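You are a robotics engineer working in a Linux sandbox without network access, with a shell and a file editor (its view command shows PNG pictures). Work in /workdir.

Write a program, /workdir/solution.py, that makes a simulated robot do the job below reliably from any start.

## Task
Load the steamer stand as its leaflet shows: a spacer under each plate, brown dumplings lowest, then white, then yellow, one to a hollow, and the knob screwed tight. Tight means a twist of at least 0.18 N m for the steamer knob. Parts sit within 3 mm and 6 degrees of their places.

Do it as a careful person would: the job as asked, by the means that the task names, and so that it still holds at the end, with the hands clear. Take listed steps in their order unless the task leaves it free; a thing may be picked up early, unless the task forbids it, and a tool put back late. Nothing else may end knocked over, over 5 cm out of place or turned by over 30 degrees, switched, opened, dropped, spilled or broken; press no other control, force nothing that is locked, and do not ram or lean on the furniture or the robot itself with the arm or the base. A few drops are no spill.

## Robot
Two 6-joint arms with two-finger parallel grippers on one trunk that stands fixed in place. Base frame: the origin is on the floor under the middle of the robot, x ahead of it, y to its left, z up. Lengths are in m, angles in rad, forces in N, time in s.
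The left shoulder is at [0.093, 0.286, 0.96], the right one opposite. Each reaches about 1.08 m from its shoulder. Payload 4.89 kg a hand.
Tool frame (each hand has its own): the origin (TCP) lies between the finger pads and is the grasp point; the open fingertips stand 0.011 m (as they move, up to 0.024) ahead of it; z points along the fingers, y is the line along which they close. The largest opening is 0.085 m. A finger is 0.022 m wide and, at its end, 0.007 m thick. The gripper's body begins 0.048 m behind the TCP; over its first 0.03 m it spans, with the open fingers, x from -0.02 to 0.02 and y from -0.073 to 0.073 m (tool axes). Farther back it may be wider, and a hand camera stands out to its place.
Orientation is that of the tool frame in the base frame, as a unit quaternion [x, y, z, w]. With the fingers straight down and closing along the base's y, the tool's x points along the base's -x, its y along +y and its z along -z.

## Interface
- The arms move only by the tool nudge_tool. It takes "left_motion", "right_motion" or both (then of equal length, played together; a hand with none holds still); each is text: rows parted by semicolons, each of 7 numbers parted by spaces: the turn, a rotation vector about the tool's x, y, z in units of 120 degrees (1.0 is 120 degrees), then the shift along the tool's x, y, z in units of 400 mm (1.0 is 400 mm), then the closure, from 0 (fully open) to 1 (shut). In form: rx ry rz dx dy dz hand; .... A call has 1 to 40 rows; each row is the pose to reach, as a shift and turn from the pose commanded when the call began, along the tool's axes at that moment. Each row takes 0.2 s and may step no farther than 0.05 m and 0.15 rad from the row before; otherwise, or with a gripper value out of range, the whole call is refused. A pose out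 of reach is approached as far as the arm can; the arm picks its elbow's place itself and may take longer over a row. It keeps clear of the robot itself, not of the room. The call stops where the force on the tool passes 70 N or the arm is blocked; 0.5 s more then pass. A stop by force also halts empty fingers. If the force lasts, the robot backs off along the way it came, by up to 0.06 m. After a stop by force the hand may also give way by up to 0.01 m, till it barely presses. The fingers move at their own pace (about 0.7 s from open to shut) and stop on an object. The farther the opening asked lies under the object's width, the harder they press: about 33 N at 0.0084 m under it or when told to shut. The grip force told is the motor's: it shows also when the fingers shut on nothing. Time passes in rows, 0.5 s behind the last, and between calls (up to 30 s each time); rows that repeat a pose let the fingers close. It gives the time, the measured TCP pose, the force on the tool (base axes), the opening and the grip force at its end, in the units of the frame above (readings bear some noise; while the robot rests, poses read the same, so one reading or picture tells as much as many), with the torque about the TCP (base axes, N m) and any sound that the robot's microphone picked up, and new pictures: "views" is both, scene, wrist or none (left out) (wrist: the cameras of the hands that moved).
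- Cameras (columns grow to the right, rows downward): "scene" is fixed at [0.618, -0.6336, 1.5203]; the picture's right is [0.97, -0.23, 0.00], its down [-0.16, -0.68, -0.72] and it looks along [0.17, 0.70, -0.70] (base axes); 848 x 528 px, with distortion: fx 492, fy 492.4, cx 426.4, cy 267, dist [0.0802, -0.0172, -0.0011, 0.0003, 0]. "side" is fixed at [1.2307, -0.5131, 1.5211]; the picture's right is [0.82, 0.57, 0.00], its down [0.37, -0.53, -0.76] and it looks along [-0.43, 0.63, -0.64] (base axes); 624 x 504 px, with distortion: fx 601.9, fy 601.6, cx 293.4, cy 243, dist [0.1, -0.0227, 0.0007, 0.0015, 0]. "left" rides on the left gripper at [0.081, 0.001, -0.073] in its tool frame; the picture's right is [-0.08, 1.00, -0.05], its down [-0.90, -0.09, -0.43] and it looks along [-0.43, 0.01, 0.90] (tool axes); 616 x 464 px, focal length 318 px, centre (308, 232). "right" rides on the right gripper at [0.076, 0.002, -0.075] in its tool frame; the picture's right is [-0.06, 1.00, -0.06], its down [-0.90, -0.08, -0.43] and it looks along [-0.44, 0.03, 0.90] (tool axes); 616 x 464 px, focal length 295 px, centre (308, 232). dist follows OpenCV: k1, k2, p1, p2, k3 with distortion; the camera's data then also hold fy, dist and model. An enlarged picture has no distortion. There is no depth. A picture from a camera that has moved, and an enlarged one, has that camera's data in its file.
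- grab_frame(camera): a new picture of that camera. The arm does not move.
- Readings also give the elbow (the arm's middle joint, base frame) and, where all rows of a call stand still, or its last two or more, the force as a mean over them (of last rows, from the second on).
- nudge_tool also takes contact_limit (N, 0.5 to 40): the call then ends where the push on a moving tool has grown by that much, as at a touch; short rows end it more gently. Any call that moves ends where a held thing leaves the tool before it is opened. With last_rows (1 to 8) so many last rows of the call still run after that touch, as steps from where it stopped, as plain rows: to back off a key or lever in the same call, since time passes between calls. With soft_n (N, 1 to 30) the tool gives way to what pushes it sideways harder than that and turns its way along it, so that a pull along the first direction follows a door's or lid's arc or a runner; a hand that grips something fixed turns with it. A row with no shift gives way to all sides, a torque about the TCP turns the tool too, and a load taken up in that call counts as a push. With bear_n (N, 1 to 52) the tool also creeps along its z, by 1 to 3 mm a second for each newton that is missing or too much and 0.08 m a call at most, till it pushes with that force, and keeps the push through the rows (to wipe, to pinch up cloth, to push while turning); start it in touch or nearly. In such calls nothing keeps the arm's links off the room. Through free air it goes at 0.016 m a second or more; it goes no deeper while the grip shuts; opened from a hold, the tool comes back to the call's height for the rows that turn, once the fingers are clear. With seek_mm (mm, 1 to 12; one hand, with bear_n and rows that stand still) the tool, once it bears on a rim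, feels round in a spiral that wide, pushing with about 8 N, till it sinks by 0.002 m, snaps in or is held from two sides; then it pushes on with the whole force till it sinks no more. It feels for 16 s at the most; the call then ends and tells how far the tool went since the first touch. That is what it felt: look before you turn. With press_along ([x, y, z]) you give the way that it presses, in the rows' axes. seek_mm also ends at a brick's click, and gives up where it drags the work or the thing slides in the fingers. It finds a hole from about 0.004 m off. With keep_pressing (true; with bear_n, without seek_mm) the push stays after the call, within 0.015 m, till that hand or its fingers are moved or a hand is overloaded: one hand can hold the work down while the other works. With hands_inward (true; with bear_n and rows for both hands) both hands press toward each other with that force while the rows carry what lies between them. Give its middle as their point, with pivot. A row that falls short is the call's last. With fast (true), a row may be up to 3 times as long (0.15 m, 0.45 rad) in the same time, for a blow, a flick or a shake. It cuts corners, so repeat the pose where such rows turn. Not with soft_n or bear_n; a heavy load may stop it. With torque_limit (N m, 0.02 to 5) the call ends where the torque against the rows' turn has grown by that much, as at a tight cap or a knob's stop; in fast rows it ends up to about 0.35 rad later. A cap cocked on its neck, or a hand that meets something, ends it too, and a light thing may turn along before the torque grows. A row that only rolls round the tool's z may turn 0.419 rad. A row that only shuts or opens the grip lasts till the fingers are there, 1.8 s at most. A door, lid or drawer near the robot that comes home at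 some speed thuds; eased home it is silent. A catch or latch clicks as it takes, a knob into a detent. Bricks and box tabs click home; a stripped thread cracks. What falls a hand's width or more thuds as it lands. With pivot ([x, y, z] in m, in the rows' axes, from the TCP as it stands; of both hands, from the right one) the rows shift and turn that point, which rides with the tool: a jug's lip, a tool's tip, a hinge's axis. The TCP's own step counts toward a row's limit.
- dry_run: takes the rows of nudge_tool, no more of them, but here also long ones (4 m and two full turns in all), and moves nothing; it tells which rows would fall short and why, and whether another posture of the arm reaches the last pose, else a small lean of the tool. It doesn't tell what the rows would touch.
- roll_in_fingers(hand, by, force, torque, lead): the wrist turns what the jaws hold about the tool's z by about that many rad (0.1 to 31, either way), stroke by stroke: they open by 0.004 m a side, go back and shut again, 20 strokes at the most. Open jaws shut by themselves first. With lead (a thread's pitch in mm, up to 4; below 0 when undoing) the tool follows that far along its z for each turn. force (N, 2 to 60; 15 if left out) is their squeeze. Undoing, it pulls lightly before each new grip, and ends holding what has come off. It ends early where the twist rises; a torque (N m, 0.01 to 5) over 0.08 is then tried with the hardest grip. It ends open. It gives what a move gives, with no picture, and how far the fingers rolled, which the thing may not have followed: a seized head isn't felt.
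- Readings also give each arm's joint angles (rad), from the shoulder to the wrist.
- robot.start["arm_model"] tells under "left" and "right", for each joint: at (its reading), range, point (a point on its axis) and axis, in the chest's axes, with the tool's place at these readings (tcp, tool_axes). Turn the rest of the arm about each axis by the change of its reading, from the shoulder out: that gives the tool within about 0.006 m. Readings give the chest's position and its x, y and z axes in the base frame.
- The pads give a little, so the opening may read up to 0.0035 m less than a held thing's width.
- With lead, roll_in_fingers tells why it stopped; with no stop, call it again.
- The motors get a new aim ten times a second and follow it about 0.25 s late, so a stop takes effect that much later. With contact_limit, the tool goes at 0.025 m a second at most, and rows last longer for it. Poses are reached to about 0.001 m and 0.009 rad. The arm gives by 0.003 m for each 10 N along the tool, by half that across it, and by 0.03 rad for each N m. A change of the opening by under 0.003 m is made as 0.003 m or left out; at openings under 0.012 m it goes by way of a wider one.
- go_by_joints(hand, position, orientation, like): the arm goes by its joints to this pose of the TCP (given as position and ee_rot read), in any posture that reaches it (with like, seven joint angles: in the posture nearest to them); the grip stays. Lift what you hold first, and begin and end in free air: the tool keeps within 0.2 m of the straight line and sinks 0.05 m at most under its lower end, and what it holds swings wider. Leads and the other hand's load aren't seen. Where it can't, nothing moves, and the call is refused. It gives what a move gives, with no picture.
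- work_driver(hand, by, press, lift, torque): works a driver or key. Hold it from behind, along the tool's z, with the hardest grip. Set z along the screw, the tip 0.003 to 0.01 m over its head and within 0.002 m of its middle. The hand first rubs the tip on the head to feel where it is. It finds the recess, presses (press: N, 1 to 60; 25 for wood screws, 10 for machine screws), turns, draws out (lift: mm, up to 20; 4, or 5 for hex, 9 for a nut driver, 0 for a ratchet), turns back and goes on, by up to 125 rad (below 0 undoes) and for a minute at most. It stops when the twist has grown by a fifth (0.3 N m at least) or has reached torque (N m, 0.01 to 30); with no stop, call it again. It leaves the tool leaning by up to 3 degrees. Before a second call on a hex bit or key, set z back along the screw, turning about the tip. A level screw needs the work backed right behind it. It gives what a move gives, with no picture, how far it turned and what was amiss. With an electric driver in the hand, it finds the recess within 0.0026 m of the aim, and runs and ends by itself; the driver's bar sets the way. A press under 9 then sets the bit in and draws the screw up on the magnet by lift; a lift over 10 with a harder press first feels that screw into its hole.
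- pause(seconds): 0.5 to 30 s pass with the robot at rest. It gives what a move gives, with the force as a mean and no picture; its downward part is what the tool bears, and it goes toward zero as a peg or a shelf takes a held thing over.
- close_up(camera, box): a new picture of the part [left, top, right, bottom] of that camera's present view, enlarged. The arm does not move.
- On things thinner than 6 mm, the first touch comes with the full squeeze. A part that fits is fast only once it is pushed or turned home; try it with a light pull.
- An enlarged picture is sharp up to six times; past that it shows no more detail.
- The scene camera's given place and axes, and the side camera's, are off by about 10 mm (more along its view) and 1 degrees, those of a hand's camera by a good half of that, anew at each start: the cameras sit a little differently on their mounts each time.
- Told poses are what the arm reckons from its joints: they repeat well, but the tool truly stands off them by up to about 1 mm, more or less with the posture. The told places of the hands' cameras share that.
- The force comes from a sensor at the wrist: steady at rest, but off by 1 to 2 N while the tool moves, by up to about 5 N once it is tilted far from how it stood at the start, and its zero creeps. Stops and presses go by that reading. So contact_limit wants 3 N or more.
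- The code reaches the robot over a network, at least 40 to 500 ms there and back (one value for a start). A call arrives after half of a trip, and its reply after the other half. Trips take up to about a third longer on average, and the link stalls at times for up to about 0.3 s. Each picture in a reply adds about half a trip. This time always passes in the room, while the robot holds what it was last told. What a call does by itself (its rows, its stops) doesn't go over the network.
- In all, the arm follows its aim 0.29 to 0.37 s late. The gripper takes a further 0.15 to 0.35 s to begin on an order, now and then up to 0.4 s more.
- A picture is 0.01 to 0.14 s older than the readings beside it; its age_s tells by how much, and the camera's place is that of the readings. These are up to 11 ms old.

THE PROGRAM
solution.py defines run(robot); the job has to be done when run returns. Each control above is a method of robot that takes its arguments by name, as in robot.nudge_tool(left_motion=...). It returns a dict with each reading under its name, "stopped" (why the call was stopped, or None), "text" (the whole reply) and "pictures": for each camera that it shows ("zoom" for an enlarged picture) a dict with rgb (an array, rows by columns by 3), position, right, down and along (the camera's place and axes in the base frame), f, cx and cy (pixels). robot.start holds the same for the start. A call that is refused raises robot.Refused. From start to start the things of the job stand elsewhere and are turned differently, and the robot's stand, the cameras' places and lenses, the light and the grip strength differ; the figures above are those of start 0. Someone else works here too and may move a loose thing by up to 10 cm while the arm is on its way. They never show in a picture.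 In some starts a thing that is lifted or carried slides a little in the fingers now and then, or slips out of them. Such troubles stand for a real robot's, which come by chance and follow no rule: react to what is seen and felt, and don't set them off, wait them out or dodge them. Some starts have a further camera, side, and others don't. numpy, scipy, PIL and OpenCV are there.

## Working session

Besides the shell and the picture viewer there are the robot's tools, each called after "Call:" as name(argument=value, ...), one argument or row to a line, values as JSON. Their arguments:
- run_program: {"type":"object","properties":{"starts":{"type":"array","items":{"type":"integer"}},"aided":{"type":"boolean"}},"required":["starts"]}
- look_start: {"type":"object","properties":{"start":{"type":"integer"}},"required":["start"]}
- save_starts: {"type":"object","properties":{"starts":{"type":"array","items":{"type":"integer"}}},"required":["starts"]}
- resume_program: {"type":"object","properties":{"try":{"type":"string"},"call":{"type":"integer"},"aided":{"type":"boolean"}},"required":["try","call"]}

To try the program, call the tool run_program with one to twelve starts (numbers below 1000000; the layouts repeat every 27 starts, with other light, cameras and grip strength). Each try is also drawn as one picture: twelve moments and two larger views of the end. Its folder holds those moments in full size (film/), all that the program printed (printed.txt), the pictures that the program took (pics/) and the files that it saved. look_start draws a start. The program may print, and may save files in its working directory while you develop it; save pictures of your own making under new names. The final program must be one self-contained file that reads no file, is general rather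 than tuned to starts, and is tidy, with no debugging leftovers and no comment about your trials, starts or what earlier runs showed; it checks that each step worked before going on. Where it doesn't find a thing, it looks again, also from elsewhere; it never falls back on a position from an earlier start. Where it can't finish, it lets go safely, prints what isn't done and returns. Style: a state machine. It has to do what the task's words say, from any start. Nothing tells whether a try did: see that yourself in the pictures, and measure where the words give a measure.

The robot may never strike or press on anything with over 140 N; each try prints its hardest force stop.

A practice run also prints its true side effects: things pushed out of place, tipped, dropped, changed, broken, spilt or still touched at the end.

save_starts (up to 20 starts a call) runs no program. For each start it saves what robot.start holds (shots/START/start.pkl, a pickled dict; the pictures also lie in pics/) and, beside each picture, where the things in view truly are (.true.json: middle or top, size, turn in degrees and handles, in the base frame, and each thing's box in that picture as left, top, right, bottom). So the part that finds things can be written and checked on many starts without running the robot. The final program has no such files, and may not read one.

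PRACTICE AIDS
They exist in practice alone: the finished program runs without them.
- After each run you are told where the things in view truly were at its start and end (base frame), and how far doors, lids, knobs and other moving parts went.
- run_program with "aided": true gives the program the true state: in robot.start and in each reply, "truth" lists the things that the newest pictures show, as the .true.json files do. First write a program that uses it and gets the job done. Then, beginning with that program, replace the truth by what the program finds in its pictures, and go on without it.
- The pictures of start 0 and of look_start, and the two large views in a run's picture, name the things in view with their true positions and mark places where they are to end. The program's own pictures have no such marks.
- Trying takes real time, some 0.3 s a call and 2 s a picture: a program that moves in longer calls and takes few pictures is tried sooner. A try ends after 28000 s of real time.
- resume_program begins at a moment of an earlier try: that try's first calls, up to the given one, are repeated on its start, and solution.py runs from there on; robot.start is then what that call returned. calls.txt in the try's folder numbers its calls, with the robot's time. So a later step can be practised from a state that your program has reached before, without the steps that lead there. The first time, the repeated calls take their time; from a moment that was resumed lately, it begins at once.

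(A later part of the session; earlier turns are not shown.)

```bash
cd /workdir/runs; ls 023_start17 | head -20; grep -nE "^[A-Z]+  #|!!|INJECT|load|aside" 023_start17/log.txt | grep -vE "^[0-9]+:(APPROACH|GRASP|CARRY|LOWER|RELEASE|PLAN|INSPECT|THREAD)" | cut -c1-170 | head -120
```

```text
bench0037.pkl
bench0129.pkl
bench0300.pkl
bench0434.pkl
calls.txt
f001_calibrate_stand.jpg
f002_calibrate_stand.jpg
f003_calibrate_stand.jpg
f004_calibrate_plate.jpg
f005_calibrate_plate.jpg
f006_calibrate_plate.jpg
f007_calibrate_brown.jpg
f008_calibrate_brown.jpg
f009_calibrate_brown.jpg
f010_calibrate_brown.jpg
f011_calibrate_white.jpg
f012_calibrate_white.jpg
f013_calibrate_white.jpg
f014_calibrate_white.jpg
f015_calibrate_yello.jpg
2:CALIBRATE  #0 t=0.0
26:   left stand [0.853 0.047 0.852] att [-20.  15.   0.] aside [0.755 0.045 0.749] cpu 3.4
44:   left knob [1.022 0.087 0.769] att [-10.  28.   0.] aside [ 0.695 -0.12   0.749] cpu 3.6
61:   right spacer [ 0.674 -0.264  0.762] att [-0. 38.  0.] load cpu 4.0
80:  !! Setback('the spacer is not seen in its place')
81:RECOVER  #93 t=162.0
82:SURVEY  #95 t=169.2
107:   left plate [0.715 0.444 0.766] att [16. 38.  0.] load cpu 0.2
131:   right brown dumpling [ 0.841 -0.254  0.766] att [-0.  8.  0.] load cpu 2.3
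155:   right brown dumpling [ 0.805 -0.122  0.766] att [15.  8.  0.] load cpu 1.6
178:   right brown dumpling [ 0.909 -0.275  0.766] att [15. 16.  0.] load cpu 1.1
199:   right brown dumpling [ 0.774 -0.313  0.766] att [-0. -0.  0.] load cpu 0.6
219:   right spacer [ 0.672 -0.175  0.762] att [10. 38.  0.] load cpu 0.2
227:  INJECTED DROP ('s', 7) -0.06
230:RECOVER  #264 t=417.4
231:SURVEY  #266 t=424.9
280:EXAMINE  #300 t=474.5
286:   right spacer [0.809 0.009 0.815] att [62. 38. -0.] load cpu 0.2
307:   left plate [0.719 0.25  0.766] att [ 6. 38.  0.] load cpu 0.2
331:   right white dumpling [ 0.775 -0.245  0.771] att [-0.  8.  0.] load cpu 2.2
355:   right white dumpling [ 0.9   -0.17   0.771] att [45. -0.  0.] load cpu 1.4
363:  INJECTED DROP ('w', 10) -0.03
366:RECOVER  #398 t=664.3
367:SURVEY  #400 t=671.5
424:EXAMINE  #434 t=721.5
433:   right knob [ 0.694 -0.119  0.769] att [10. -0.  0.] aside [ 0.695 -0.12   0.749] cpu 1.8
450:   right knob [ 0.695 -0.12   0.769] att [14. -0. -0.] aside [ 0.695 -0.12   0.749] cpu 1.7
467:   right knob [ 0.695 -0.12   0.769] att [14. -0. -0.] aside [ 0.695 -0.12   0.749] cpu 1.8
484:   right knob [ 0.695 -0.12   0.769] att [14. -0. -0.] aside [ 0.695 -0.12   0.749] cpu 2.0
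501:   right knob [ 0.695 -0.12   0.769] att [14. -0. -0.] aside [ 0.695 -0.12   0.749] cpu 1.8
518:   right knob [ 0.695 -0.12   0.769] att [14. -0. -0.] aside [ 0.695 -0.12   0.749] cpu 1.8
535:   right knob [ 0.695 -0.12   0.769] att [14. -0. -0.] aside [ 0.695 -0.12   0.749] cpu 1.8
552:   right knob [ 0.695 -0.12   0.769] att [14. -0. -0.] aside [ 0.695 -0.12   0.749] cpu 1.6
569:   right knob [ 0.695 -0.12   0.769] att [14. -0. -0.] aside [ 0.695 -0.12   0.749] cpu 1.7
586:   right knob [ 0.695 -0.12   0.769] att [14. -0. -0.] aside [ 0.695 -0.12   0.749] cpu 1.7
603:   right knob [ 0.695 -0.12   0.769] att [14. -0. -0.] aside [ 0.695 -0.12   0.749] cpu 1.5
620:   right knob [ 0.695 -0.12   0.769] att [14. -0. -0.] aside [ 0.695 -0.12   0.749] cpu 1.6
637:   right knob [ 0.695 -0.12   0.769] att [14. -0. -0.] aside [ 0.695 -0.12   0.749] cpu 1.5
654:   right knob [ 0.695 -0.12   0.769] att [14. -0. -0.] aside [ 0.695 -0.12   0.749] cpu 1.5
671:   right knob [ 0.695 -0.12   0.769] att [14. -0. -0.] aside [ 0.695 -0.12   0.749] cpu 1.6
688:   right knob [ 0.695 -0.12   0.769] att [14. -0. -0.] aside [ 0.695 -0.12   0.749] cpu 1.8
705:   right knob [ 0.695 -0.12   0.769] att [14. -0. -0.] aside [ 0.695 -0.12   0.749] cpu 1.8
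722:   right knob [ 0.695 -0.12   0.769] att [14. -0. -0.] aside [ 0.695 -0.12   0.749] cpu 1.8
739:   right knob [ 0.695 -0.12   0.769] att [14. -0. -0.] aside [ 0.695 -0.12   0.749] cpu 1.7
756:   right knob [ 0.695 -0.12   0.769] att [14. -0. -0.] aside [ 0.695 -0.12   0.749] cpu 1.6
773:   right knob [ 0.695 -0.12   0.769] att [14. -0. -0.] aside [ 0.695 -0.12   0.749] cpu 1.6
790:   right knob [ 0.695 -0.12   0.769] att [14. -0. -0.] aside [ 0.695 -0.12   0.749] cpu 1.7
807:   right knob [ 0.695 -0.12   0.769] att [14. -0. -0.] aside [ 0.695 -0.12   0.749] cpu 1.8
824:   right knob [ 0.695 -0.12   0.769] att [14. -0. -0.] aside [ 0.695 -0.12   0.749] cpu 1.7
841:   right knob [ 0.695 -0.12   0.769] att [14. -0. -0.] aside [ 0.695 -0.12   0.749] cpu 1.7
858:   right knob [ 0.695 -0.12   0.769] att [14. -0. -0.] aside [ 0.695 -0.12   0.749] cpu 1.8
875:   right knob [ 0.695 -0.12   0.769] att [14. -0. -0.] aside [ 0.695 -0.12   0.749] cpu 1.9
892:   right knob [ 0.695 -0.12   0.769] att [14. -0. -0.] aside [ 0.695 -0.12   0.749] cpu 1.8
909:   right knob [ 0.695 -0.12   0.769] att [14. -0. -0.] aside [ 0.695 -0.12   0.749] cpu 2.1
926:   right knob [ 0.695 -0.12   0.769] att [14. -0. -0.] aside [ 0.695 -0.12   0.749] cpu 1.8
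943:   right knob [ 0.695 -0.12   0.769] att [14. -0. -0.] aside [ 0.695 -0.12   0.749] cpu 2.0
960:   right knob [ 0.695 -0.12   0.769] att [14. -0. -0.] aside [ 0.695 -0.12   0.749] cpu 2.0
977:   right knob [ 0.695 -0.12   0.769] att [14. -0. -0.] aside [ 0.695 -0.12   0.749] cpu 1.8
994:   right knob [ 0.695 -0.12   0.769] att [14. -0. -0.] aside [ 0.695 -0.12   0.749] cpu 2.2
1011:   right knob [ 0.695 -0.12   0.769] att [14. -0. -0.] aside [ 0.695 -0.12   0.749] cpu 1.9
1028:   right knob [ 0.695 -0.12   0.769] att [14. -0. -0.] aside [ 0.695 -0.12   0.749] cpu 2.0
1045:   right knob [ 0.695 -0.12   0.769] att [14. -0. -0.] aside [ 0.695 -0.12   0.749] cpu 2.2
1062:   right knob [ 0.695 -0.12   0.769] att [14. -0. -0.] aside [ 0.695 -0.12   0.749] cpu 2.1
1079:   right knob [ 0.695 -0.12   0.769] att [14. -0. -0.] aside [ 0.695 -0.12   0.749] cpu 0.0
1080:WITHDRAW  #1018 t=1552.8
```

```bash
cd /workdir/runs; sed -n '60,82p;219,306p' 023_start17/log.txt | grep -vE "fit[0-9]+ (brown|white|yellow|plate )" | cut -c1-190
```

```text
PLAN  #71 t=117.7
   right spacer [ 0.674 -0.264  0.762] att [-0. 38.  0.] load cpu 4.0
APPROACH  #71 t=117.7
  fit36 spacer q=0.84 at [ 0.6747 -0.2645  0.7624] moved [ 0.3 -0.3  0. ] tilt 0.0 truth: d=[ 0.7  0.5 -0.6] tilt=0
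GRASP  #75 t=133.9
  fit37 spacer q=0.73 at [ 0.6748 -0.2646  0.7624] moved [ 0.1 -0.   0. ] tilt 0.0 truth: d=[ 0.8  0.4 -0.6] tilt=0
  fit38 spacer q=0.74 at [ 0.6752 -0.2646  0.7882] moved [-0.5 -0.2  1.5] tilt 0.7 truth: d=[ 0.2 -0.6  0.2] tilt=1
  fit39 spacer q=0.73 at [ 0.6752 -0.2646  0.7882] moved [-0.6 -0.2  1.5] tilt 0.8 truth: d=[ 0.2 -0.6  0.2] tilt=1
   gap 19.9 squeeze 38.8 force [1.7, -0.8, -4.2] att [-0.2 37.7  0.4]
CARRY  #82 t=142.0
  fit40 spacer q=0.66 at [0.7547 0.0446 0.976 ] moved [-0.   0.6  0.1] tilt 0.2 truth: d=[-0.3  0.6  0. ] tilt=0
  fit41 spacer q=0.65 at [0.755  0.0448 0.9755] moved [ 0.4  0.8 -0.4] tilt 2.3 truth: d=[ 0.   0.8 -0.5] tilt=0
  fit42 stand q=0.72 at [0.7553 0.0448 0.8521] moved [-0.3  0.5 -0. ] tilt 0.0 truth: d=[0.3 0.8 0.1] tilt=0
   gap 19.9 squeeze 39.0 force [1.7, -0.8, -1.9] att [30.4 37.5 -0.6]
THREAD  #87 t=146.9
LOWER  #88 t=151.2
   gap 19.9 squeeze 39.1 force [0.9, -0.3, -2.0] att [30.4 37.5 -0.6]
RELEASE  #89 t=159.1
INSPECT  #91 t=162.0
  fit43 spacer q=0.47 at [0.7548 0.0459 0.7757] moved [-0.4  1.1  0. ] tilt 0.0 truth: d=[-1.2  1.9 -0.3] tilt=0
  !! Setback('the spacer is not seen in its place')
RECOVER  #93 t=162.0
SURVEY  #95 t=169.2
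   right spacer [ 0.672 -0.175  0.762] att [10. 38.  0.] load cpu 0.2
APPROACH  #246 t=392.1
  fit123 spacer q=0.88 at [ 0.6721 -0.1757  0.7624] moved [ 0.1 -0.2  0. ] tilt 0.0 truth: d=[ 0.1  0.3 -0.6] tilt=0
GRASP  #249 t=398.8
  fit124 spacer q=0.81 at [ 0.6722 -0.1757  0.7624] moved [ 0.1 -0.   0. ] tilt 0.0 truth: d=[ 0.2  0.3 -0.6] tilt=0
  fit125 spacer q=0.71 at [ 0.6723 -0.1758  0.7884] moved [ 0.1 -0.1  0.2] tilt 0.2 truth: d=[-0.7  0.2  0.4] tilt=0
  fit126 spacer q=0.70 at [ 0.6723 -0.1758  0.7884] moved [ 0.2 -0.1  0.2] tilt 0.2 truth: d=[-0.7  0.2  0.4] tilt=0
   gap 19.9 squeeze 38.8 force [0.9, -0.7, -3.1] att [10.4 38.  -0. ]
  INJECTED DROP ('s', 7) -0.06
  fit127 spacer q=0.17 at [0.7733 0.0128 0.9065] moved [-0.4  1.1  0.2] tilt 28.6 
  fit128 spacer q=0.21 at [0.7629 0.0101 0.9117] moved [-10.9  -1.5   5.4] tilt 24.9 
RECOVER  #264 t=417.4
SURVEY  #266 t=424.9
  fit129 stand+6 q=0.66 at [0.7551 0.0445 0.8521] moved [-0.1 -0.2 -0. ] tilt 0.0 truth: d=[0.1 0.5 0.1] tilt=0
  fit130 stand+6 q=0.16 at [0.7203 0.2481 0.8521] moved [-34.9 203.4  -0. ] tilt 0.0 
  fit131 stand+6 q=0.17 at [0.9045 0.3361 0.8521] moved [149.4 291.4  -0. ] tilt 0.0 
  fit136 spacer q=0.22 at [0.7552 0.0487 0.8338] moved [ 0.1  4.2 -0. ] tilt 0.0 
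  fit147 spacer q=0.70 at [ 0.9796 -0.0614  0.7624] moved [ 0.1 -0.9  0. ] tilt 0.0 truth: d=[-0.4 -0.4 -0.6] tilt=0
  fit148 spacer q=0.32 at [ 1.0951 -0.0174  0.7624] moved [ 1.6 -0.4  0. ] tilt 0.0 
  fit149 spacer q=0.30 at [1.0919 0.1519 0.7624] moved [ 2.9 -2.1  0. ] tilt 0.0 
  fit150 spacer q=0.31 at [1.0724 0.2358 0.7624] moved [-0.1 -0.7  0. ] tilt 0.0 
  fit151 spacer q=0.20 at [1.2672 0.2689 0.7624] moved [-0.3 -3.6  0. ] tilt 0.0 
  fit152 spacer q=0.28 at [1.0953 0.1299 0.7624] moved [ 0.3 -1.6  0. ] tilt 0.0 
  fit153 spacer q=0.21 at [1.2844 0.2688 0.7624] moved [1.9 0.8 0. ] tilt 0.0 
  fit154 spacer q=0.34 at [1.0776 0.2538 0.7624] moved [0.6 0.8 0. ] tilt 0.0 
  fit155 knob q=0.72 at [ 0.6942 -0.1192  0.7694] moved [ 1.2 -3.2  0. ] tilt 0.0 
  fit156 spacer q=0.30 at [ 0.9456 -0.1168  0.7566] moved [  0.6 -11.3 -10.1] tilt 72.1 
  fit157 spacer q=0.26 at [ 0.947  -0.1177  0.7534] moved [ 1.4 -0.9 -3.2] tilt 74.4 
  fit158 spacer q=0.30 at [1.2385 0.312  0.7529] moved [ 2.5 -5.5 -9.5] tilt 120.3 
  fit159 spacer q=0.27 at [1.2373 0.3117 0.7539] moved [-1.2 -0.2  1. ] tilt 53.2 
  fit160 spacer q=0.33 at [1.0687 0.3046 0.7619] moved [ 3.7  0.6 -0.5] tilt 101.9 
  fit161 spacer q=0.32 at [1.069  0.3041 0.7609] moved [ 0.3 -0.5 -1. ] tilt 74.4 
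  fit162 spacer q=0.29 at [0.8409 0.3255 0.7627] moved [  5.4 -13.    0.3] tilt 70.2 
  fit163 spacer q=0.28 at [0.8412 0.3255 0.7619] moved [ 0.3  0.  -0.8] tilt 68.1 
  fit164 spacer q=0.35 at [ 0.769  -0.3159  0.7766] moved [ 7.  10.1  9.9] tilt 94.5 
  fit165 spacer q=0.35 at [ 0.7709 -0.3154  0.7769] moved [1.8 0.5 0.3] tilt 80.6 
  fit166 spacer q=0.62 at [0.8084 0.0092 0.8151] moved [10.4 23.2  5.5] tilt 178.3 truth: d=[0.4 0.2 0.1] tilt=0
  fit167 spacer q=0.62 at [0.8084 0.0092 0.8151] moved [0.  0.1 0. ] tilt 1.5 truth: d=[0.4 0.2 0.1] tilt=0
  fit168 spacer q=0.27 at [0.8028 0.0938 0.7981] moved [ -5.7   1.3 -11.4] tilt 69.8 
  fit169 spacer q=0.30 at [0.8018 0.094  0.7966] moved [-1.   0.2 -1.5] tilt 66.2 
  fit170 spacer q=0.32 at [0.776  0.1101 0.7975] moved [ -5.5  -1.9 -12. ] tilt 90.5 
  fit171 spacer q=0.42 at [0.7777 0.1101 0.7949] moved [ 1.7  0.  -2.6] tilt 79.8 
  fit172 spacer q=0.49 at [0.6866 0.0466 0.7992] moved [  2.6 -12.9 -10.4] tilt 71.0 
  fit173 spacer q=0.52 at [0.6869 0.0453 0.7991] moved [ 0.3 -1.3 -0.1] tilt 68.7 
  fit174 spacer q=0.46 at [0.6963 0.0077 0.7942] moved [  1.8   3.7 -15.4] tilt 82.6 
  fit175 spacer q=0.48 at [0.6959 0.0085 0.7939] moved [-0.4  0.8 -0.2] tilt 77.9 
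PLAN  #300 t=474.5
EXAMINE  #300 t=474.5
  fit176 spacer q=0.20 at [0.7553 0.046  0.8338] moved [ 0.2  1.5 -0. ] tilt 0.0 
  fit177 spacer q=0.40 at [0.8071 0.0085 0.7624] moved [-1.3 -0.7  0. ] tilt 0.0 
  fit178 spacer q=0.79 at [0.8086 0.0093 0.8153] moved [0.2 0.1 0.2] tilt 0.3 truth: d=[0.6 0.3 0.3] tilt=0
  fit179 spacer q=0.79 at [0.8086 0.0093 0.8153] moved [-0.  0.  0.] tilt 0.2 truth: d=[0.6 0.3 0.3] tilt=0
PLAN  #308 t=518.2
   right spacer [0.809 0.009 0.815] att [62. 38. -0.] load cpu 0.2
APPROACH  #308 t=518.2
  fit180 spacer q=0.79 at [0.8088 0.0097 0.8153] moved [ 0.2  0.4 -0. ] tilt 0.2 truth: d=[0.8 0.7 0.3] tilt=0
GRASP  #312 t=534.9
  fit181 spacer q=0.80 at [0.8087 0.0097 0.8153] moved [-0.  0. -0.] tilt 0.2 truth: d=[0.7 0.7 0.3] tilt=0
  fit182 spacer q=0.75 at [0.8085 0.0097 0.8401] moved [ 0.2  0.4 -0.7] tilt 0.6 truth: d=[ 0.5 -0.3  0.1] tilt=1
  fit183 spacer q=0.75 at [0.8085 0.0097 0.8401] moved [ 0.2  0.4 -0.7] tilt 0.5 truth: d=[ 0.5 -0.3  0.1] tilt=1
   gap 19.9 squeeze 39.0 force [0.0, -0.7, -0.6] att [62.2 37.6  0.2]
CARRY  #318 t=542.1
  fit184 spacer q=0.73 at [0.7552 0.0441 0.9761] moved [ 0.1 -0.1 -0.1] tilt 0.2 truth: d=[0.2 0.1 0.1] tilt=0
  fit185 spacer q=0.73 at [0.7552 0.0441 0.9761] moved [ 0.1 -0.1 -0.1] tilt 0.3 truth: d=[0.2 0.1 0.1] tilt=0
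  fit186 stand+6 q=0.73 at [0.7552 0.0448 0.8521] moved [ 0.1  0.3 -0. ] tilt 0.0 truth: d=[0.2 0.8 0.1] tilt=0
   gap 19.9 squeeze 39.3 force [1.2, -0.4, -1.6] att [24.5 38.1 -0.3]
THREAD  #323 t=546.4
LOWER  #324 t=550.8
   gap 19.9 squeeze 38.7 force [1.2, -1.2, -1.7] att [24.5 38.1 -0.3]
RELEASE  #325 t=556.5
INSPECT  #327 t=559.2
  fit187 spacer q=0.69 at [0.7549 0.0444 0.8338] moved [-0.3 -0.4 -0. ] tilt 0.0 truth: d=[-0.1  0.4 -0.2] tilt=0
PLAN  #329 t=559.2
```

```bash
cd /workdir/runs; sed -n '355,434p' 023_start17/log.txt | grep -vE "fit[0-9]+ (brown|spacer|yellow|plate )" | cut -c1-190
```

```text
   right white dumpling [ 0.9   -0.17   0.771] att [45. -0.  0.] load cpu 1.4
APPROACH  #376 t=635.0
  fit214 white  q=0.96 at [ 0.8997 -0.1694  0.7707] moved [0.  0.1 0. ] tilt 0.0 truth: d=[-0.3  0.6  0.7] tilt=0
GRASP  #379 t=642.3
  fit215 white  q=0.93 at [ 0.8996 -0.1695  0.7707] moved [-0.1 -0.1  0. ] tilt 0.0 truth: d=[-0.4  0.5  0.7] tilt=0
  fit216 white  q=0.69 at [ 0.9003 -0.1692  0.7945] moved [ 1.  -0.1 -0.8] tilt 0.6 truth: d=[ 1.3 -0.2 -0.5] tilt=1
  fit217 white  q=0.86 at [ 0.9011 -0.1674  0.7923] moved [ 1.8  1.7 -3. ] tilt 0.6 truth: d=[ 2.1  1.6 -2.7] tilt=1
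   gap 33.9 squeeze 0.6 force [-0.5, 0.1, -1.0] att [45.   0.3 -0.1]
  INJECTED DROP ('w', 10) -0.03
  fit218 white  q=0.20 at [0.7725 0.0154 0.9339] moved [ 0.1 -0.3 -0.4] tilt 28.9 
  fit219 white  q=0.27 at [0.759  0.0026 0.9421] moved [-13.3 -13.1   7.8] tilt 29.5 
RECOVER  #398 t=664.3
SURVEY  #400 t=671.5
  fit220 stand+9 q=0.60 at [0.7553 0.0446 0.8521] moved [-0.2  0.  -0. ] tilt 0.0 truth: d=[0.3 0.6 0.1] tilt=0
  fit221 stand+9 q=0.17 at [1.168  0.2277 0.8521] moved [412.5 183.1  -0. ] tilt 0.0 
  fit222 stand+9 q=0.15 at [1.1022 0.4043 0.8521] moved [346.7 359.7  -0. ] tilt 0.0 
  fit223 white  q=0.21 at [0.8003 0.0513 0.8669] moved [-1.9  3.  -0. ] tilt 0.0 
  fit224 white  q=0.24 at [0.751  0.0932 0.8669] moved [-0.6  1.7 -0. ] tilt 0.0 
  fit225 white  q=0.82 at [0.708  0.0406 0.8669] moved [-0.4 -0.4 -0. ] tilt 0.0 truth: d=[ 0.  -0.4 -0.1] tilt=0
  fit226 white  q=0.21 at [0.8003 0.0513 0.8669] moved [-1.9  3.  -0. ] tilt 0.0 
  fit227 white  q=0.24 at [0.7511 0.0932 0.8669] moved [-0.5  1.6 -0. ] tilt 0.0 
  fit228 white  q=0.79 at [ 0.752  -0.0007  0.8669] moved [-6.9  1.6 -0. ] tilt 0.0 truth: d=[1.  0.3 0.9] tilt=118
  fit230 white  q=0.95 at [ 0.8816 -0.3173  0.7707] moved [-0.4 -0.3  0. ] tilt 0.0 truth: d=[ 0.6 -0.3  0.7] tilt=0
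  fit231 white  q=0.86 at [ 0.853  -0.1089  0.7707] moved [-0.5 -0.4  0. ] tilt 0.0 truth: d=[-0.   0.1  0.7] tilt=0
  fit232 white  q=0.50 at [ 0.8447 -0.1922  0.7707] moved [-1.3 -1.2  0. ] tilt 0.0 
  fit233 white  q=0.49 at [ 0.7803 -0.1891  0.7707] moved [-1.2  0.4  0. ] tilt 0.0 
  fit234 white  q=0.13 at [0.5565 0.4448 0.7664] moved [4.5 1.3 0. ] tilt 0.0 
  fit235 white  q=0.21 at [ 1.0959 -0.0904  0.7664] moved [ 8.4 -1.4  0. ] tilt 0.0 
  fit236 white  q=0.44 at [ 0.8259 -0.3188  0.7707] moved [-0.6 -0.3  0. ] tilt 0.0 
  fit237 white  q=0.33 at [1.0691 0.2895 0.7664] moved [  4.1 -11.5   0. ] tilt 0.0 
  fit238 white  q=0.52 at [ 0.9047 -0.1162  0.7707] moved [-2.8 -0.2  0. ] tilt 0.0 
  fit244 knob q=0.72 at [ 0.6943 -0.1192  0.7694] moved [ 1.3 -3.2  0. ] tilt 0.0 
  fit245 white  q=0.31 at [0.5572 0.4457 0.7546] moved [  5.2   2.2 -11.8] tilt 89.4 
  fit246 white  q=0.31 at [0.5572 0.4457 0.7543] moved [-0.  -0.  -0.3] tilt 89.6 
  fit247 white  q=0.23 at [0.5582 0.4461 0.7532] moved [-3.7 -0.  -1.3] tilt 88.5 
  fit248 white  q=0.31 at [ 1.0988 -0.0922  0.7623] moved [11.3 -3.2 -4. ] tilt 39.0 
  fit249 white  q=0.31 at [ 1.0993 -0.0923  0.7621] moved [ 0.6 -0.1 -0.3] tilt 37.6 
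  fit250 white  q=0.19 at [ 1.0982 -0.0926  0.7605] moved [ 2.4 -0.2  1.8] tilt 147.8 
  fit251 white  q=0.44 at [0.9671 0.3078 0.7535] moved [  4.1   0.8 -12.9] tilt 147.7 
  fit252 white  q=0.39 at [0.967  0.3078 0.7539] moved [-0.1  0.   0.5] tilt 147.0 
  fit253 white  q=0.44 at [0.9653 0.3053 0.7568] moved [-1.1 -0.1 -0.6] tilt 32.3 
  fit254 white  q=0.47 at [1.0642 0.2891 0.7699] moved [ -0.8 -11.9   3.5] tilt 109.7 
  fit255 white  q=0.51 at [1.064  0.2889 0.77  ] moved [-0.2 -0.2  0.2] tilt 109.8 
  fit256 white  q=0.40 at [1.0663 0.2898 0.771 ] moved [-2.  -1.1 -0.5] tilt 63.0 
  fit257 white  q=0.43 at [0.8423 0.3357 0.7584] moved [ 0.8 12.2 -8. ] tilt 81.2 
  fit258 white  q=0.32 at [0.8423 0.3359 0.7587] moved [0.  0.2 0.3] tilt 79.9 
  fit259 white  q=0.34 at [0.8405 0.3349 0.7571] moved [ 2.8 -0.6 -0.5] tilt 99.6 
  fit260 white  q=0.84 at [ 0.7531 -0.0002  0.8672] moved [ 3.1  1.8 -4.5] tilt 55.4 truth: d=[2.1 0.8 1.2] tilt=118
  fit261 white  q=0.85 at [ 0.7531 -0.0002  0.8672] moved [ 0. -0.  0.] tilt 54.3 truth: d=[2.1 0.8 1.2] tilt=118
  fit262 white  q=0.74 at [ 0.751  -0.0004  0.8661] moved [1.8 0.2 1.6] tilt 118.0 truth: d=[-0.   0.6  0.1] tilt=118
  fit263 white  q=0.33 at [0.807  0.0563 0.869 ] moved [-6.  -7.7 -2.6] tilt 98.6 
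  fit264 white  q=0.35 at [0.807  0.0562 0.8691] moved [-0. -0.  0.] tilt 96.5 
  fit265 white  q=0.33 at [0.808  0.0585 0.8693] moved [-0.7 -2.1 -0.4] tilt 83.3 
  fit266 white  q=0.28 at [0.8018 0.0455 0.8698] moved [-12.7  17.5  -1.8] tilt 153.2 
  fit267 white  q=0.30 at [0.8026 0.046  0.8695] moved [ 0.8  0.5 -0.4] tilt 153.7 
  fit268 white  q=0.25 at [0.8029 0.0453 0.871 ] moved [-0.8  0.6 -3. ] tilt 26.8 
  fit269 white  q=0.33 at [0.7536 0.101  0.8658] moved [-0.9 -0.5 -5.8] tilt 93.6 
  fit270 white  q=0.32 at [0.7532 0.1009 0.8654] moved [-0.4 -0.  -0.4] tilt 89.1 
  fit271 white  q=0.27 at [0.7558 0.1007 0.8668] moved [-2.3  0.9  0.7] tilt 109.7 
  fit272 white  q=0.36 at [0.8029 0.0899 0.8579] moved [ 10.9 -13.1 -13.8] tilt 79.2 
  fit273 white  q=0.38 at [0.8021 0.0899 0.8569] moved [-0.8 -0.  -1. ] tilt 75.8 
  fit274 white  q=0.28 at [0.8036 0.0916 0.8559] moved [-2.8 -1.4 -1.1] tilt 93.2 
PLAN  #434 t=721.5
EXAMINE  #434 t=721.5
  fit275 white  q=0.23 at [0.8041 0.0467 0.8669] moved [ 1.9 -1.6 -0. ] tilt 0.0 
  fit276 white  q=0.00 at [0.7516 0.0915 0.8669] moved [-0.  0. -0.] tilt 0.0 
  fit277 white  q=0.79 at [ 0.7521 -0.0001  0.8669] moved [-6.9  2.1 -0. ] tilt 0.0 truth: d=[1.1 0.9 0.9] tilt=118
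  fit278 white  q=0.00 at [ 0.7531 -0.0002  0.7664] moved [0. 0. 0.] tilt 0.0 
  fit279 white  q=0.80 at [0.753  0.     0.8669] moved [-0.   0.3 -0.3] tilt 52.2 truth: d=[2.  1.  0.9] tilt=118
  fit280 white  q=0.80 at [ 0.753 -0.     0.867] moved [-0.  -0.   0.1] tilt 48.5 truth: d=[2. 1. 1.] tilt=118
  fit281 white  q=0.71 at [ 0.751  -0.0002  0.8656] moved [1.6 0.3 1.6] tilt 117.2 truth: d=[-0.   0.8 -0.4] tilt=118
PLAN  #442 t=760.5
   right knob [ 0.694 -0.119  0.769] att [10. -0.  0.] aside [ 0.695 -0.12   0.749] cpu 1.8
APPROACH  #442 t=760.5
```

```bash
cd /workdir/runs; ls 023_start17 | grep -vE "^f[0-9]"; cat 023_start17/printed.txt; grep -rl "too early" . --include=*.txt --include=*.json 2>/dev/null; grep -nE "!!|INJECT|load cpu|aside|^SURVEY|^EXAMINE|   #" 023_start4/log.txt | cut -c1-170 | awk '{k=$0; sub(/^[0-9]+:/,"",k); sub(/cpu.*/,"",k); if(k!=p) print; p=k}' | head -70
```

```text
bench0037.pkl
bench0129.pkl
bench0300.pkl
bench0434.pkl
calls.txt
film
film.png
fits.pkl
log.txt
pics
printed.txt
solution.py
tape.pkl
inspect: the spacer is not seen in its place
carry: the spacer is not in the fingers
carry: the white dumpling is not in the fingers
left to load: 10
26:   left stand [0.794 0.045 0.836] att [-20.  -0.   0.] aside [0.77  0.015 0.748] cpu 3.0
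44:   right knob [ 1.02  -0.392  0.765] att [-10.  15.   0.] aside [ 0.68  -0.165  0.748] cpu 2.6
61:   right spacer [ 0.665 -0.075  0.759] att [20. 38.  0.] load cpu 3.3
82:   left plate [0.804 0.522 0.762] att [18. 38.  0.] load cpu 0.2
106:   right brown dumpling [ 0.781 -0.308  0.762] att [-90.  -8.   0.] load cpu 3.1
129:   right brown dumpling [ 0.813 -0.134  0.762] att [-45.   8.   0.] load cpu 2.5
151:   right brown dumpling [ 0.759 -0.129  0.762] att [45.  8.  0.] load cpu 2.1
172:   right brown dumpling [ 0.876 -0.107  0.762] att [-0. -8.  0.] load cpu 0.6
192:   right spacer [ 0.667 -0.024  0.759] att [20. 38.  0.] load cpu 0.3
200:  INJECTED DROP ('s', 7) -0.06
201:   #212 nudge_tool t=323.9: heard: thud | stopped in row 5 (right hand): the held thing left the tool
205:   #215 nudge_tool t=325.6: heard: thud
206:SURVEY  #216 t=330.4
255:EXAMINE  #250 t=376.5
261:   right spacer [ 0.887 -0.044  0.759] att [60. 35.  0.] load cpu 0.1
282:   left plate [0.805 0.275 0.762] att [ 1. 38.  0.] load cpu 0.1
287:   #289 nudge_tool t=479.6: stopped in row 5 (left hand): the held thing left the tool
290:  !! Setback('the plate is not in the fingers')
292:SURVEY  #294 t=487.4
344:EXAMINE  #328 t=539.3
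350:EXAMINE  #336 t=583.6
356:   left plate [0.805 0.275 0.762] att [-2. 38.  0.] load cpu 0.2
380:   right white dumpling [ 0.82  -0.201  0.766] att [-0. -0.  0.] load cpu 2.4
402:   right white dumpling [ 0.883 -0.22   0.766] att [-0. -0.  0.] load cpu 2.1
410:  INJECTED DROP ('w', 10) -0.03
414:SURVEY  #413 t=708.4
495:EXAMINE  #447 t=755.7
503:EXAMINE  #455 t=804.8
512:   right yellow dumpling [ 0.877 -0.167  0.768] att [15. -0.  0.] aside [0.695 0.165 0.748] cpu 1.1
529:   right white dumpling [ 0.748 -0.172  0.766] att [15. -0.  0.] aside [ 0.68  -0.225  0.748] cpu 1.2
546:   right knob [ 0.679 -0.165  0.765] att [10. -0.  0.] aside [ 0.68  -0.165  0.748] cpu 1.5
563:   right knob [ 0.68  -0.165  0.765] att [10.  0. -0.] aside [ 0.68  -0.165  0.748] cpu 1.3
```

```bash
cd /workdir/runs; for r in 023_start15 023_start22; do echo == $r; grep -nE "!!|INJECT|load cpu|aside|^SURVEY|^EXAMINE|   #" $r/log.txt | cut -c1-170 | awk '{k=$0; sub(/^[0-9]+:/,"",k); sub(/cpu.*/,"",k); if(k!=p) print; p=k}' | head -70; done; grep -l "knob.*aside" */log.txt
```

```text
== 023_start15
26:   left stand [0.934 0.034 0.842] att [-20.  28.   0.] aside [0.77  0.    0.748] cpu 3.5
44:   right spacer [ 0.644 -0.183  0.76 ] att [10. 38.  0.] load cpu 3.3
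52:  INJECTED DROP ('s', 1) 0.06
56:SURVEY  #77 t=119.4
107:EXAMINE  #111 t=163.1
112:   right spacer [ 0.886 -0.081  0.76 ] att [10. 38.  0.] load cpu 0.1
133:   left plate [0.718 0.354 0.763] att [ 7. 38.  0.] load cpu 0.3
157:   right brown dumpling [ 0.853 -0.186  0.763] att [-0.  8.  0.] load cpu 2.2
165:  INJECTED DROP ('b', 3) 0.06
169:SURVEY  #183 t=313.8
257:EXAMINE  #217 t=359.1
263:EXAMINE  #225 t=409.1
272:EXAMINE  #234 t=433.9
278:   right brown dumpling [ 0.871 -0.367  0.763] att [-75.   8.   0.] load cpu 1.9
302:   right brown dumpling [ 0.805 -0.306  0.763] att [-105.    8.    0.] load cpu 1.8
325:   right brown dumpling [ 0.779 -0.21   0.763] att [-45.   8.   0.] load cpu 1.3
333:  INJECTED DROP ('b', 5) -0.03
337:SURVEY  #314 t=567.5
427:EXAMINE  #348 t=613.7
433:EXAMINE  #356 t=663.7
439:EXAMINE  #364 t=685.6
445:EXAMINE  #372 t=707.4
452:   left plate [0.74  0.174 0.763] att [-11.  -0.   0.] aside [0.695 0.255 0.748] cpu 1.4
471:   right brown dumpling [ 0.887 -0.085  0.759] att [-3. 36.  0.] aside [ 0.695 -0.135  0.748] cpu 1.3
488:   right brown dumpling [ 0.685 -0.131  0.766] att [-3. 36.  0.] aside [ 0.695 -0.135  0.748] cpu 0.0
489:EXAMINE  #420 t=792.9
495:   right brown dumpling [ 0.682 -0.129  0.765] att [156. -58.   0.] aside [ 0.68  -0.135  0.748] cpu 2.5
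499:   #432 nudge_tool t=822.3: stopped in row 13 (right hand): the force on the tool changed by as much as was asked
500:  !! Setback('the hand met something on its way to the brown dumpling')
502:SURVEY  #434 t=829.9
592:EXAMINE  #468 t=875.3
599:EXAMINE  #476 t=923.2
605:EXAMINE  #485 t=950.8
611:EXAMINE  #493 t=972.8
617:   right brown dumpling [ 0.682 -0.129  0.765] att [155. -58.   0.] aside [ 0.68  -0.135  0.748] cpu 1.3
634:   right brown dumpling [ 0.68  -0.135  0.759] att [155. -58.   0.] aside [ 0.68  -0.135  0.748] cpu 0.0
635:EXAMINE  #519 t=1023.3
641:   right brown dumpling [ 0.678 -0.135  0.759] att [15.  8.  0.] load cpu 1.1
662:   right brown dumpling [ 0.873 -0.196  0.77 ] att [-41.  36.   0.] aside [ 0.695 -0.15   0.748] cpu 0.5
679:   right brown dumpling [ 0.695 -0.15   0.759] att [-41.  36.   0.] aside [ 0.695 -0.15   0.748] cpu 0.0
680:EXAMINE  #570 t=1098.5
686:   right brown dumpling [ 0.697 -0.15   0.759] att [28. 36.  0.] aside [ 0.695 -0.15   0.748] cpu 0.8
703:   right brown dumpling [ 0.685 -0.147  0.766] att [28. 36.  0.] aside [ 0.695 -0.15   0.748] cpu 0.0
704:EXAMINE  #598 t=1146.0
710:   right brown dumpling [ 0.681 -0.147  0.765] att [-14. -58.   0.] aside [ 0.68  -0.15   0.748] cpu 1.2
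727:   right brown dumpling [ 0.68  -0.15   0.759] att [-14. -58.   0.] aside [ 0.68  -0.15   0.748] cpu 0.0
728:EXAMINE  #625 t=1193.6
734:   right brown dumpling [ 0.68  -0.15   0.759] att [52. 36.  0.] aside [ 0.68  -0.15   0.748] cpu 0.9
751:   right brown dumpling [ 0.669 -0.148  0.766] att [52. 36.  0.] aside [ 0.68  -0.15   0.748] cpu 0.0
752:EXAMINE  #651 t=1238.7
758:   right brown dumpling [ 0.666 -0.148  0.765] att [ -8. -58.   0.] aside [ 0.665 -0.15   0.748] cpu 1.2
775:   right brown dumpling [ 0.665 -0.15   0.759] att [ -8. -58.   0.] aside [ 0.665 -0.15   0.748] cpu 0.0
776:EXAMINE  #677 t=1285.4
782:   right brown dumpling [ 0.666 -0.149  0.759] att [-24.  36.   0.] aside [ 0.665 -0.15   0.748] cpu 0.8
799:   right brown dumpling [ 0.654 -0.151  0.766] att [-24.  36.   0.] aside [ 0.665 -0.15   0.748] cpu 0.0
800:EXAMINE  #703 t=1332.1
806:   right brown dumpling [ 0.685 -0.142  0.759] att [54. 15.  1.] load cpu 0.9
826:   right spacer [ 1.091 -0.262  0.76 ] att [-0. 38.  0.] load cpu 0.0
847:   left plate [0.695 0.255 0.763] att [ 2. 38.  0.] load cpu 0.2
871:   right white dumpling [ 0.803 -0.353  0.767] att [15.  8.  0.] load cpu 1.9
879:  INJECTED DROP ('w', 9) 0.06
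883:SURVEY  #800 t=1485.6
929:EXAMINE  #834 t=1532.2
938:EXAMINE  #842 t=1572.6
944:   right white dumpling [ 0.816 -0.348  0.767] att [-0.  8.  0.] load cpu 1.9
968:   right white dumpling [ 0.857 -0.25   0.767] att [-0. -0.  0.] load cpu 1.6
989:   right white dumpling [ 0.785 -0.259  0.767] att [-0. -8.  0.] load cpu 0.9
1009:   right white dumpling [ 0.924 -0.139  0.767] att [-0.  8.  0.] load cpu 0.4
1029:  !! Setback('no loose spacer is seen')
1031:SURVEY  #939 t=1710.8
== 023_start22
26:   right spacer [ 0.62  -0.358  0.756] att [-10.  38.   0.] load cpu 4.0
34:  INJECTED DROP ('s', 1) 0.06
38:SURVEY  #58 t=91.0
89:EXAMINE  #92 t=135.7
95:   right spacer [ 0.647 -0.164  0.756] att [10. 38.  0.] load cpu 0.2
116:   left plate [0.795 0.336 0.758] att [ 4. 38.  0.] load cpu 0.2
140:   right brown dumpling [ 0.771 -0.31   0.758] att [15. -8.  0.] load cpu 2.6
148:  INJECTED DROP ('b', 3) 0.06
152:SURVEY  #165 t=289.2
204:EXAMINE  #199 t=335.4
209:EXAMINE  #207 t=378.9
215:EXAMINE  #215 t=401.5
221:EXAMINE  #223 t=423.5
227:   right brown dumpling [ 0.799 -0.211  0.758] att [90. -8.  0.] load cpu 2.6
252:   right brown dumpling [ 0.725 -0.188  0.758] att [60. -8.  0.] load cpu 2.6
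273:   right brown dumpling [ 0.855 -0.218  0.758] att [30.  8.  0.] load cpu 1.0
281:  INJECTED DROP ('b', 5) -0.03
285:SURVEY  #295 t=532.6
337:EXAMINE  #329 t=579.5
344:EXAMINE  #337 t=624.9
350:EXAMINE  #346 t=648.6
356:   right brown dumpling [ 0.823 -0.114  0.755] att [150.   8.   0.] load cpu 0.6
367:  !! Setback('the brown dumpling is not in the fingers')
369:SURVEY  #373 t=702.1
421:EXAMINE  #407 t=748.2
427:EXAMINE  #415 t=791.1
433:EXAMINE  #423 t=812.8
440:   right brown dumpling [ 0.878 -0.122  0.755] att [15.  8.  0.] load cpu 0.7
461:   right white dumpling [ 0.846 -0.265  0.763] att [45. -0.  0.] aside [ 0.635 -0.21   0.745] cpu 1.1
478:   right white dumpling [ 0.854 -0.317  0.763] att [-0. -0.  0.] aside [ 0.62  -0.27   0.745] cpu 1.1
495:   right brown dumpling [ 0.818 -0.296  0.759] att [-84. -52.   0.] aside [ 0.62  -0.33   0.745] cpu 0.5
512:   right brown dumpling [ 0.63  -0.329  0.761] att [-84. -52.   0.] aside [ 0.62  -0.33   0.745] cpu 0.0
513:EXAMINE  #509 t=940.3
519:   right brown dumpling [ 0.634 -0.329  0.761] att [ 3. 36.  0.] aside [ 0.62  -0.33   0.745] cpu 0.7
523:   #521 nudge_tool t=970.3: stopped in row 12 (right hand): the force on the tool changed by as much as was asked
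524:  !! Setback('the hand met something on its way to the brown dumpling')
526:SURVEY  #523 t=975.9
604:EXAMINE  #557 t=1022.0
610:EXAMINE  #565 t=1068.2
616:   right brown dumpling [ 0.635 -0.329  0.761] att [  2. -45.   0.] aside [ 0.62  -0.33   0.745] cpu 1.4
620:   #577 nudge_tool t=1104.6: stopped in row 13 (right hand): the force on the tool changed by as much as was asked
621:  !! Setback('the hand met something on its way to the brown dumpling')
623:SURVEY  #579 t=1111.3
701:EXAMINE  #613 t=1157.3
707:EXAMINE  #621 t=1204.6
713:   right brown dumpling [ 0.634 -0.329  0.761] att [ 4. 36.  0.] aside [ 0.62  -0.33   0.745] cpu 0.6
730:   right brown dumpling [ 0.62  -0.33   0.755] att [ 4. 36.  0.] aside [ 0.62  -0.33   0.745] cpu 0.0
731:EXAMINE  #646 t=1254.6
737:   right brown dumpling [ 0.618 -0.328  0.756] att [ 3.  7. -1.] load cpu 0.6
757:   right spacer [ 0.922 -0.329  0.756] att [-10.  35.   0.] load cpu 0.1
778:   left plate [0.767 0.128 0.758] att [-18.  38.   0.] load cpu 0.1
785:  !! Setback('the plate is not seen in the fingers')
789:SURVEY  #711 t=1361.9
841:EXAMINE  #745 t=1411.5
847:EXAMINE  #753 t=1454.8
853:   left plate [0.997 0.182 0.758] att [19. 38.  0.] load cpu 0.1
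877:   right white dumpling [ 0.62  -0.269  0.759] att [-0. -0.  0.] load cpu 2.5
885:  INJECTED DROP ('w', 9) 0.06
889:SURVEY  #805 t=1548.0
935:EXAMINE  #839 t=1595.1
941:EXAMINE  #847 t=1638.0
950:EXAMINE  #856 t=1666.0
956:EXAMINE  #865 t=1689.3
962:   right white dumpling [ 0.635 -0.203  0.759] att [75. -0.  0.] load cpu 2.0
967:   #880 nudge_tool t=1725.6: stopped in row 1 (right hand): the held thing left the tool
968:   #883 nudge_tool t=1728.6: stopped in row 1 (right hand): the held thing left the tool
988:   right white dumpling [ 0.727 -0.326  0.763] att [45. -0.  0.] load cpu 1.1
1009:   right white dumpling [ 0.785 -0.366  0.763] att [45. -0.  0.] load cpu 0.8
1030:   right white dumpling [ 0.633 -0.239  0.76 ] att [51. -0.  0.] aside [ 0.62  -0.225  0.745] cpu 0.3
1047:   right white dumpling [ 0.62  -0.225  0.759] att [51. -0.  0.] aside [ 0.62  -0.225  0.745] cpu 0.0
012_start17/log.txt
023_start17/log.txt
023_start4/log.txt
```

View /workdir/runs/023_start17/film.png

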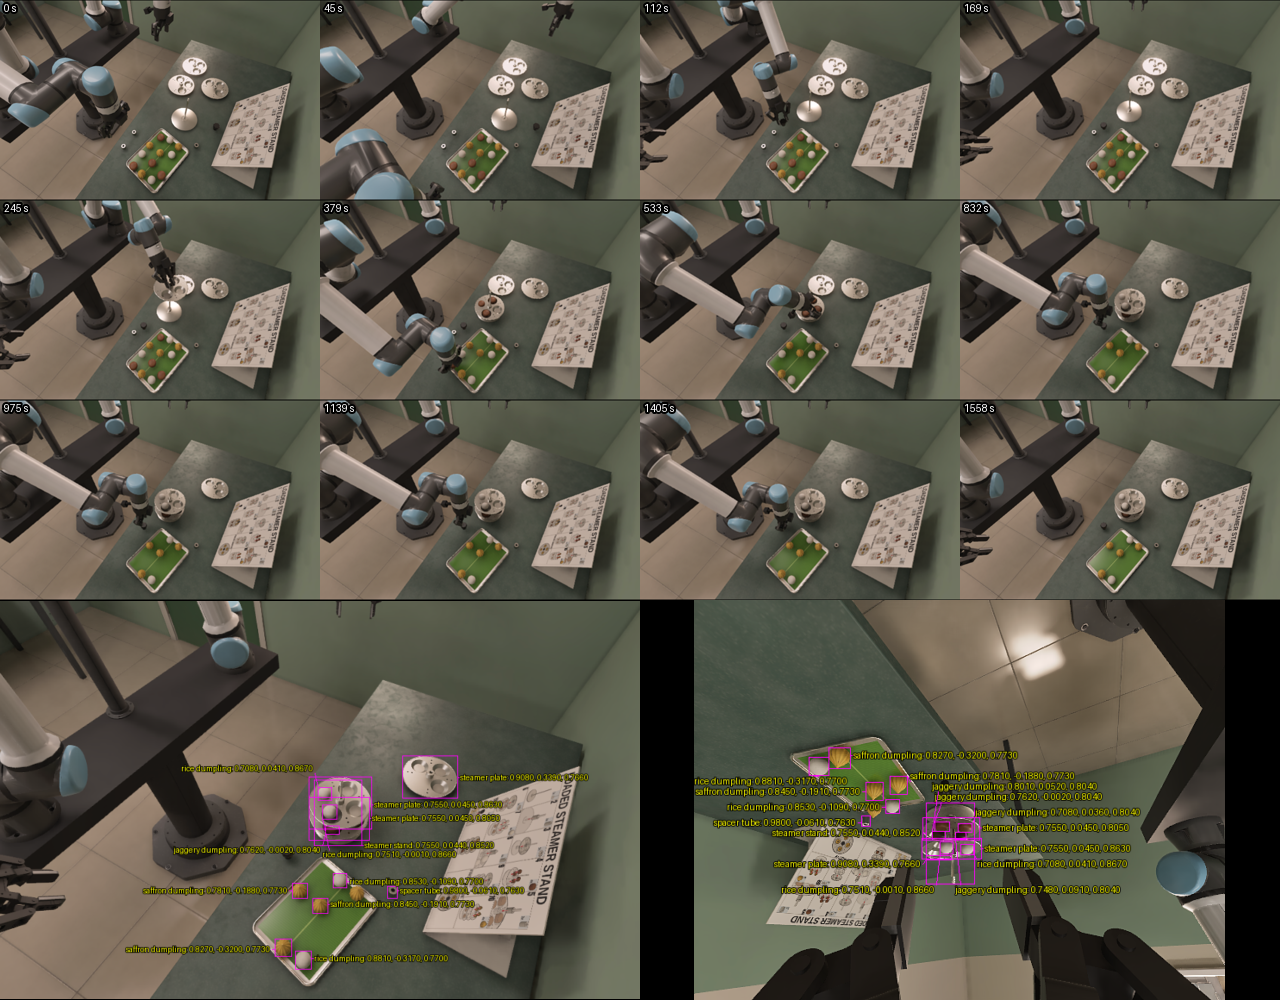

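```bash
cd /workdir; grep -n "knob.*aside" runs/012_start17/log.txt; grep -c . runs/012_start17/log.txt; printf 'def run(robot):\n    robot.pause(seconds=1)\n' > solution.py
```

```text
508:   left knob [1.022 0.088 0.769] att [-40.  28.   0.] aside [0.665 0.195 0.749] cpu 0.2
551
```

Call:
resume_program(
  try="023_start17",
  call=72,
  aided=true,
)

```text
start 17: the program ran to its end; ended at 129 s after 1 calls; force stops 0; side effects: none; picture: runs/024_start17/film.png
truly, at the start (base frame, m): steamer stand middle [0.853, 0.047, 0.852], turned -168.0 degrees; spacer tube middle [0.674, -0.265, 0.763], turned -105.0 degrees; steamer plate middle [0.719, 0.25, 0.766], turned -54.0 degrees; jaggery dumpling middle [0.805, -0.122, 0.765], turned -112.0 degrees; jaggery dumpling middle [0.774, -0.313, 0.766], turned -29.0 degrees; jaggery dumpling middle [0.841, -0.254, 0.765], turned 51.0 degrees; jaggery dumpling middle [0.908, -0.276, 0.765], turned 177.0 degrees; spacer tube middle [0.98, -0.061, 0.763], turned -9.0 degrees; steamer plate middle [0.715, 0.444, 0.766], turned -44.0 degrees; rice dumpling middle [0.853, -0.109, 0.77], turned 57.0 degrees; rice dumpling middle [0.881, -0.317, 0.77], turned 149.0 degrees; rice dumpling middle [0.775, -0.246, 0.77], turned 0.0 degrees; rice dumpling middle [0.9, -0.17, 0.77], turned 91.0 degrees; spacer tube middle [0.672, -0.176, 0.763], turned -17.0 degrees; steamer plate middle [0.908, 0.339, 0.766], turned -27.0 degrees; saffron dumpling middle [0.781, -0.188, 0.773], turned -70.0 degrees
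truly, at the end (base frame, m): steamer stand middle [0.755, 0.044, 0.852], turned -167.0 degrees; spacer tube middle [0.674, -0.265, 0.763], turned -105.0 degrees; steamer plate middle [0.719, 0.25, 0.766], turned -54.0 degrees; jaggery dumpling middle [0.805, -0.122, 0.765], turned -112.0 degrees; jaggery dumpling middle [0.774, -0.313, 0.766], turned -29.0 degrees; jaggery dumpling middle [0.841, -0.254, 0.765], turned 51.0 degrees; jaggery dumpling middle [0.908, -0.276, 0.765], turned 177.0 degrees; spacer tube middle [0.98, -0.061, 0.763], turned -9.0 degrees; steamer plate middle [0.715, 0.444, 0.766], turned -44.0 degrees; rice dumpling middle [0.853, -0.109, 0.77], turned 57.0 degrees; rice dumpling middle [0.881, -0.317, 0.77], turned 149.0 degrees; rice dumpling middle [0.775, -0.246, 0.77], turned 0.0 degrees; rice dumpling middle [0.9, -0.17, 0.77], turned 91.0 degrees; spacer tube middle [0.672, -0.176, 0.763], turned -17.0 degrees; steamer plate middle [0.908, 0.339, 0.766], turned -27.0 degrees; saffron dumpling middle [0.781, -0.188, 0.773], turned -70.0 degrees
```

Call:
resume_program(
  try="023_start17",
  call=442,
  aided=true,
)

```text
start 17: the program ran to its end; ended at 762 s after 1 calls; force stops 0; side effects: ds knob went on too early; picture: runs/025_start17/film.png
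truly, at the start (base frame, m): steamer stand middle [0.853, 0.047, 0.852], turned -168.0 degrees; spacer tube middle [0.674, -0.265, 0.763], turned -105.0 degrees; steamer plate middle [0.719, 0.25, 0.766], turned -54.0 degrees; jaggery dumpling middle [0.805, -0.122, 0.765], turned -112.0 degrees; jaggery dumpling middle [0.774, -0.313, 0.766], turned -29.0 degrees; jaggery dumpling middle [0.841, -0.254, 0.765], turned 51.0 degrees; jaggery dumpling middle [0.908, -0.276, 0.765], turned 177.0 degrees; spacer tube middle [0.98, -0.061, 0.763], turned -9.0 degrees; steamer plate middle [0.715, 0.444, 0.766], turned -44.0 degrees; rice dumpling middle [0.853, -0.109, 0.77], turned 57.0 degrees; rice dumpling middle [0.881, -0.317, 0.77], turned 149.0 degrees; rice dumpling middle [0.775, -0.246, 0.77], turned 0.0 degrees; rice dumpling middle [0.9, -0.17, 0.77], turned 91.0 degrees; spacer tube middle [0.672, -0.176, 0.763], turned -17.0 degrees; steamer plate middle [0.908, 0.339, 0.766], turned -27.0 degrees; saffron dumpling middle [0.781, -0.188, 0.773], turned -70.0 degrees
truly, at the end (base frame, m): steamer stand middle [0.755, 0.044, 0.852], turned -167.0 degrees; spacer tube middle [0.756, 0.044, 0.776], turned -83.0 degrees; steamer plate middle [0.755, 0.045, 0.863], turned -86.0 degrees; jaggery dumpling middle [0.762, -0.002, 0.804], turned -76.0 degrees; jaggery dumpling middle [0.801, 0.052, 0.804], turned 26.0 degrees; jaggery dumpling middle [0.708, 0.036, 0.804], turned 104.0 degrees; jaggery dumpling middle [0.748, 0.091, 0.804], turned 141.0 degrees; spacer tube middle [0.98, -0.061, 0.763], turned -9.0 degrees; steamer plate middle [0.755, 0.045, 0.805], turned -80.0 degrees; rice dumpling middle [0.853, -0.109, 0.77], turned 57.0 degrees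; rice dumpling middle [0.881, -0.317, 0.77], turned 149.0 degrees; rice dumpling middle [0.708, 0.041, 0.867], turned 19.0 degrees; rice dumpling middle [0.751, -0.001, 0.866], turned 108.0 degrees; spacer tube middle [0.755, 0.044, 0.834], turned -42.0 degrees; steamer plate middle [0.908, 0.339, 0.766], turned -27.0 degrees; saffron dumpling middle [0.781, -0.188, 0.773], turned -70.0 degrees
```

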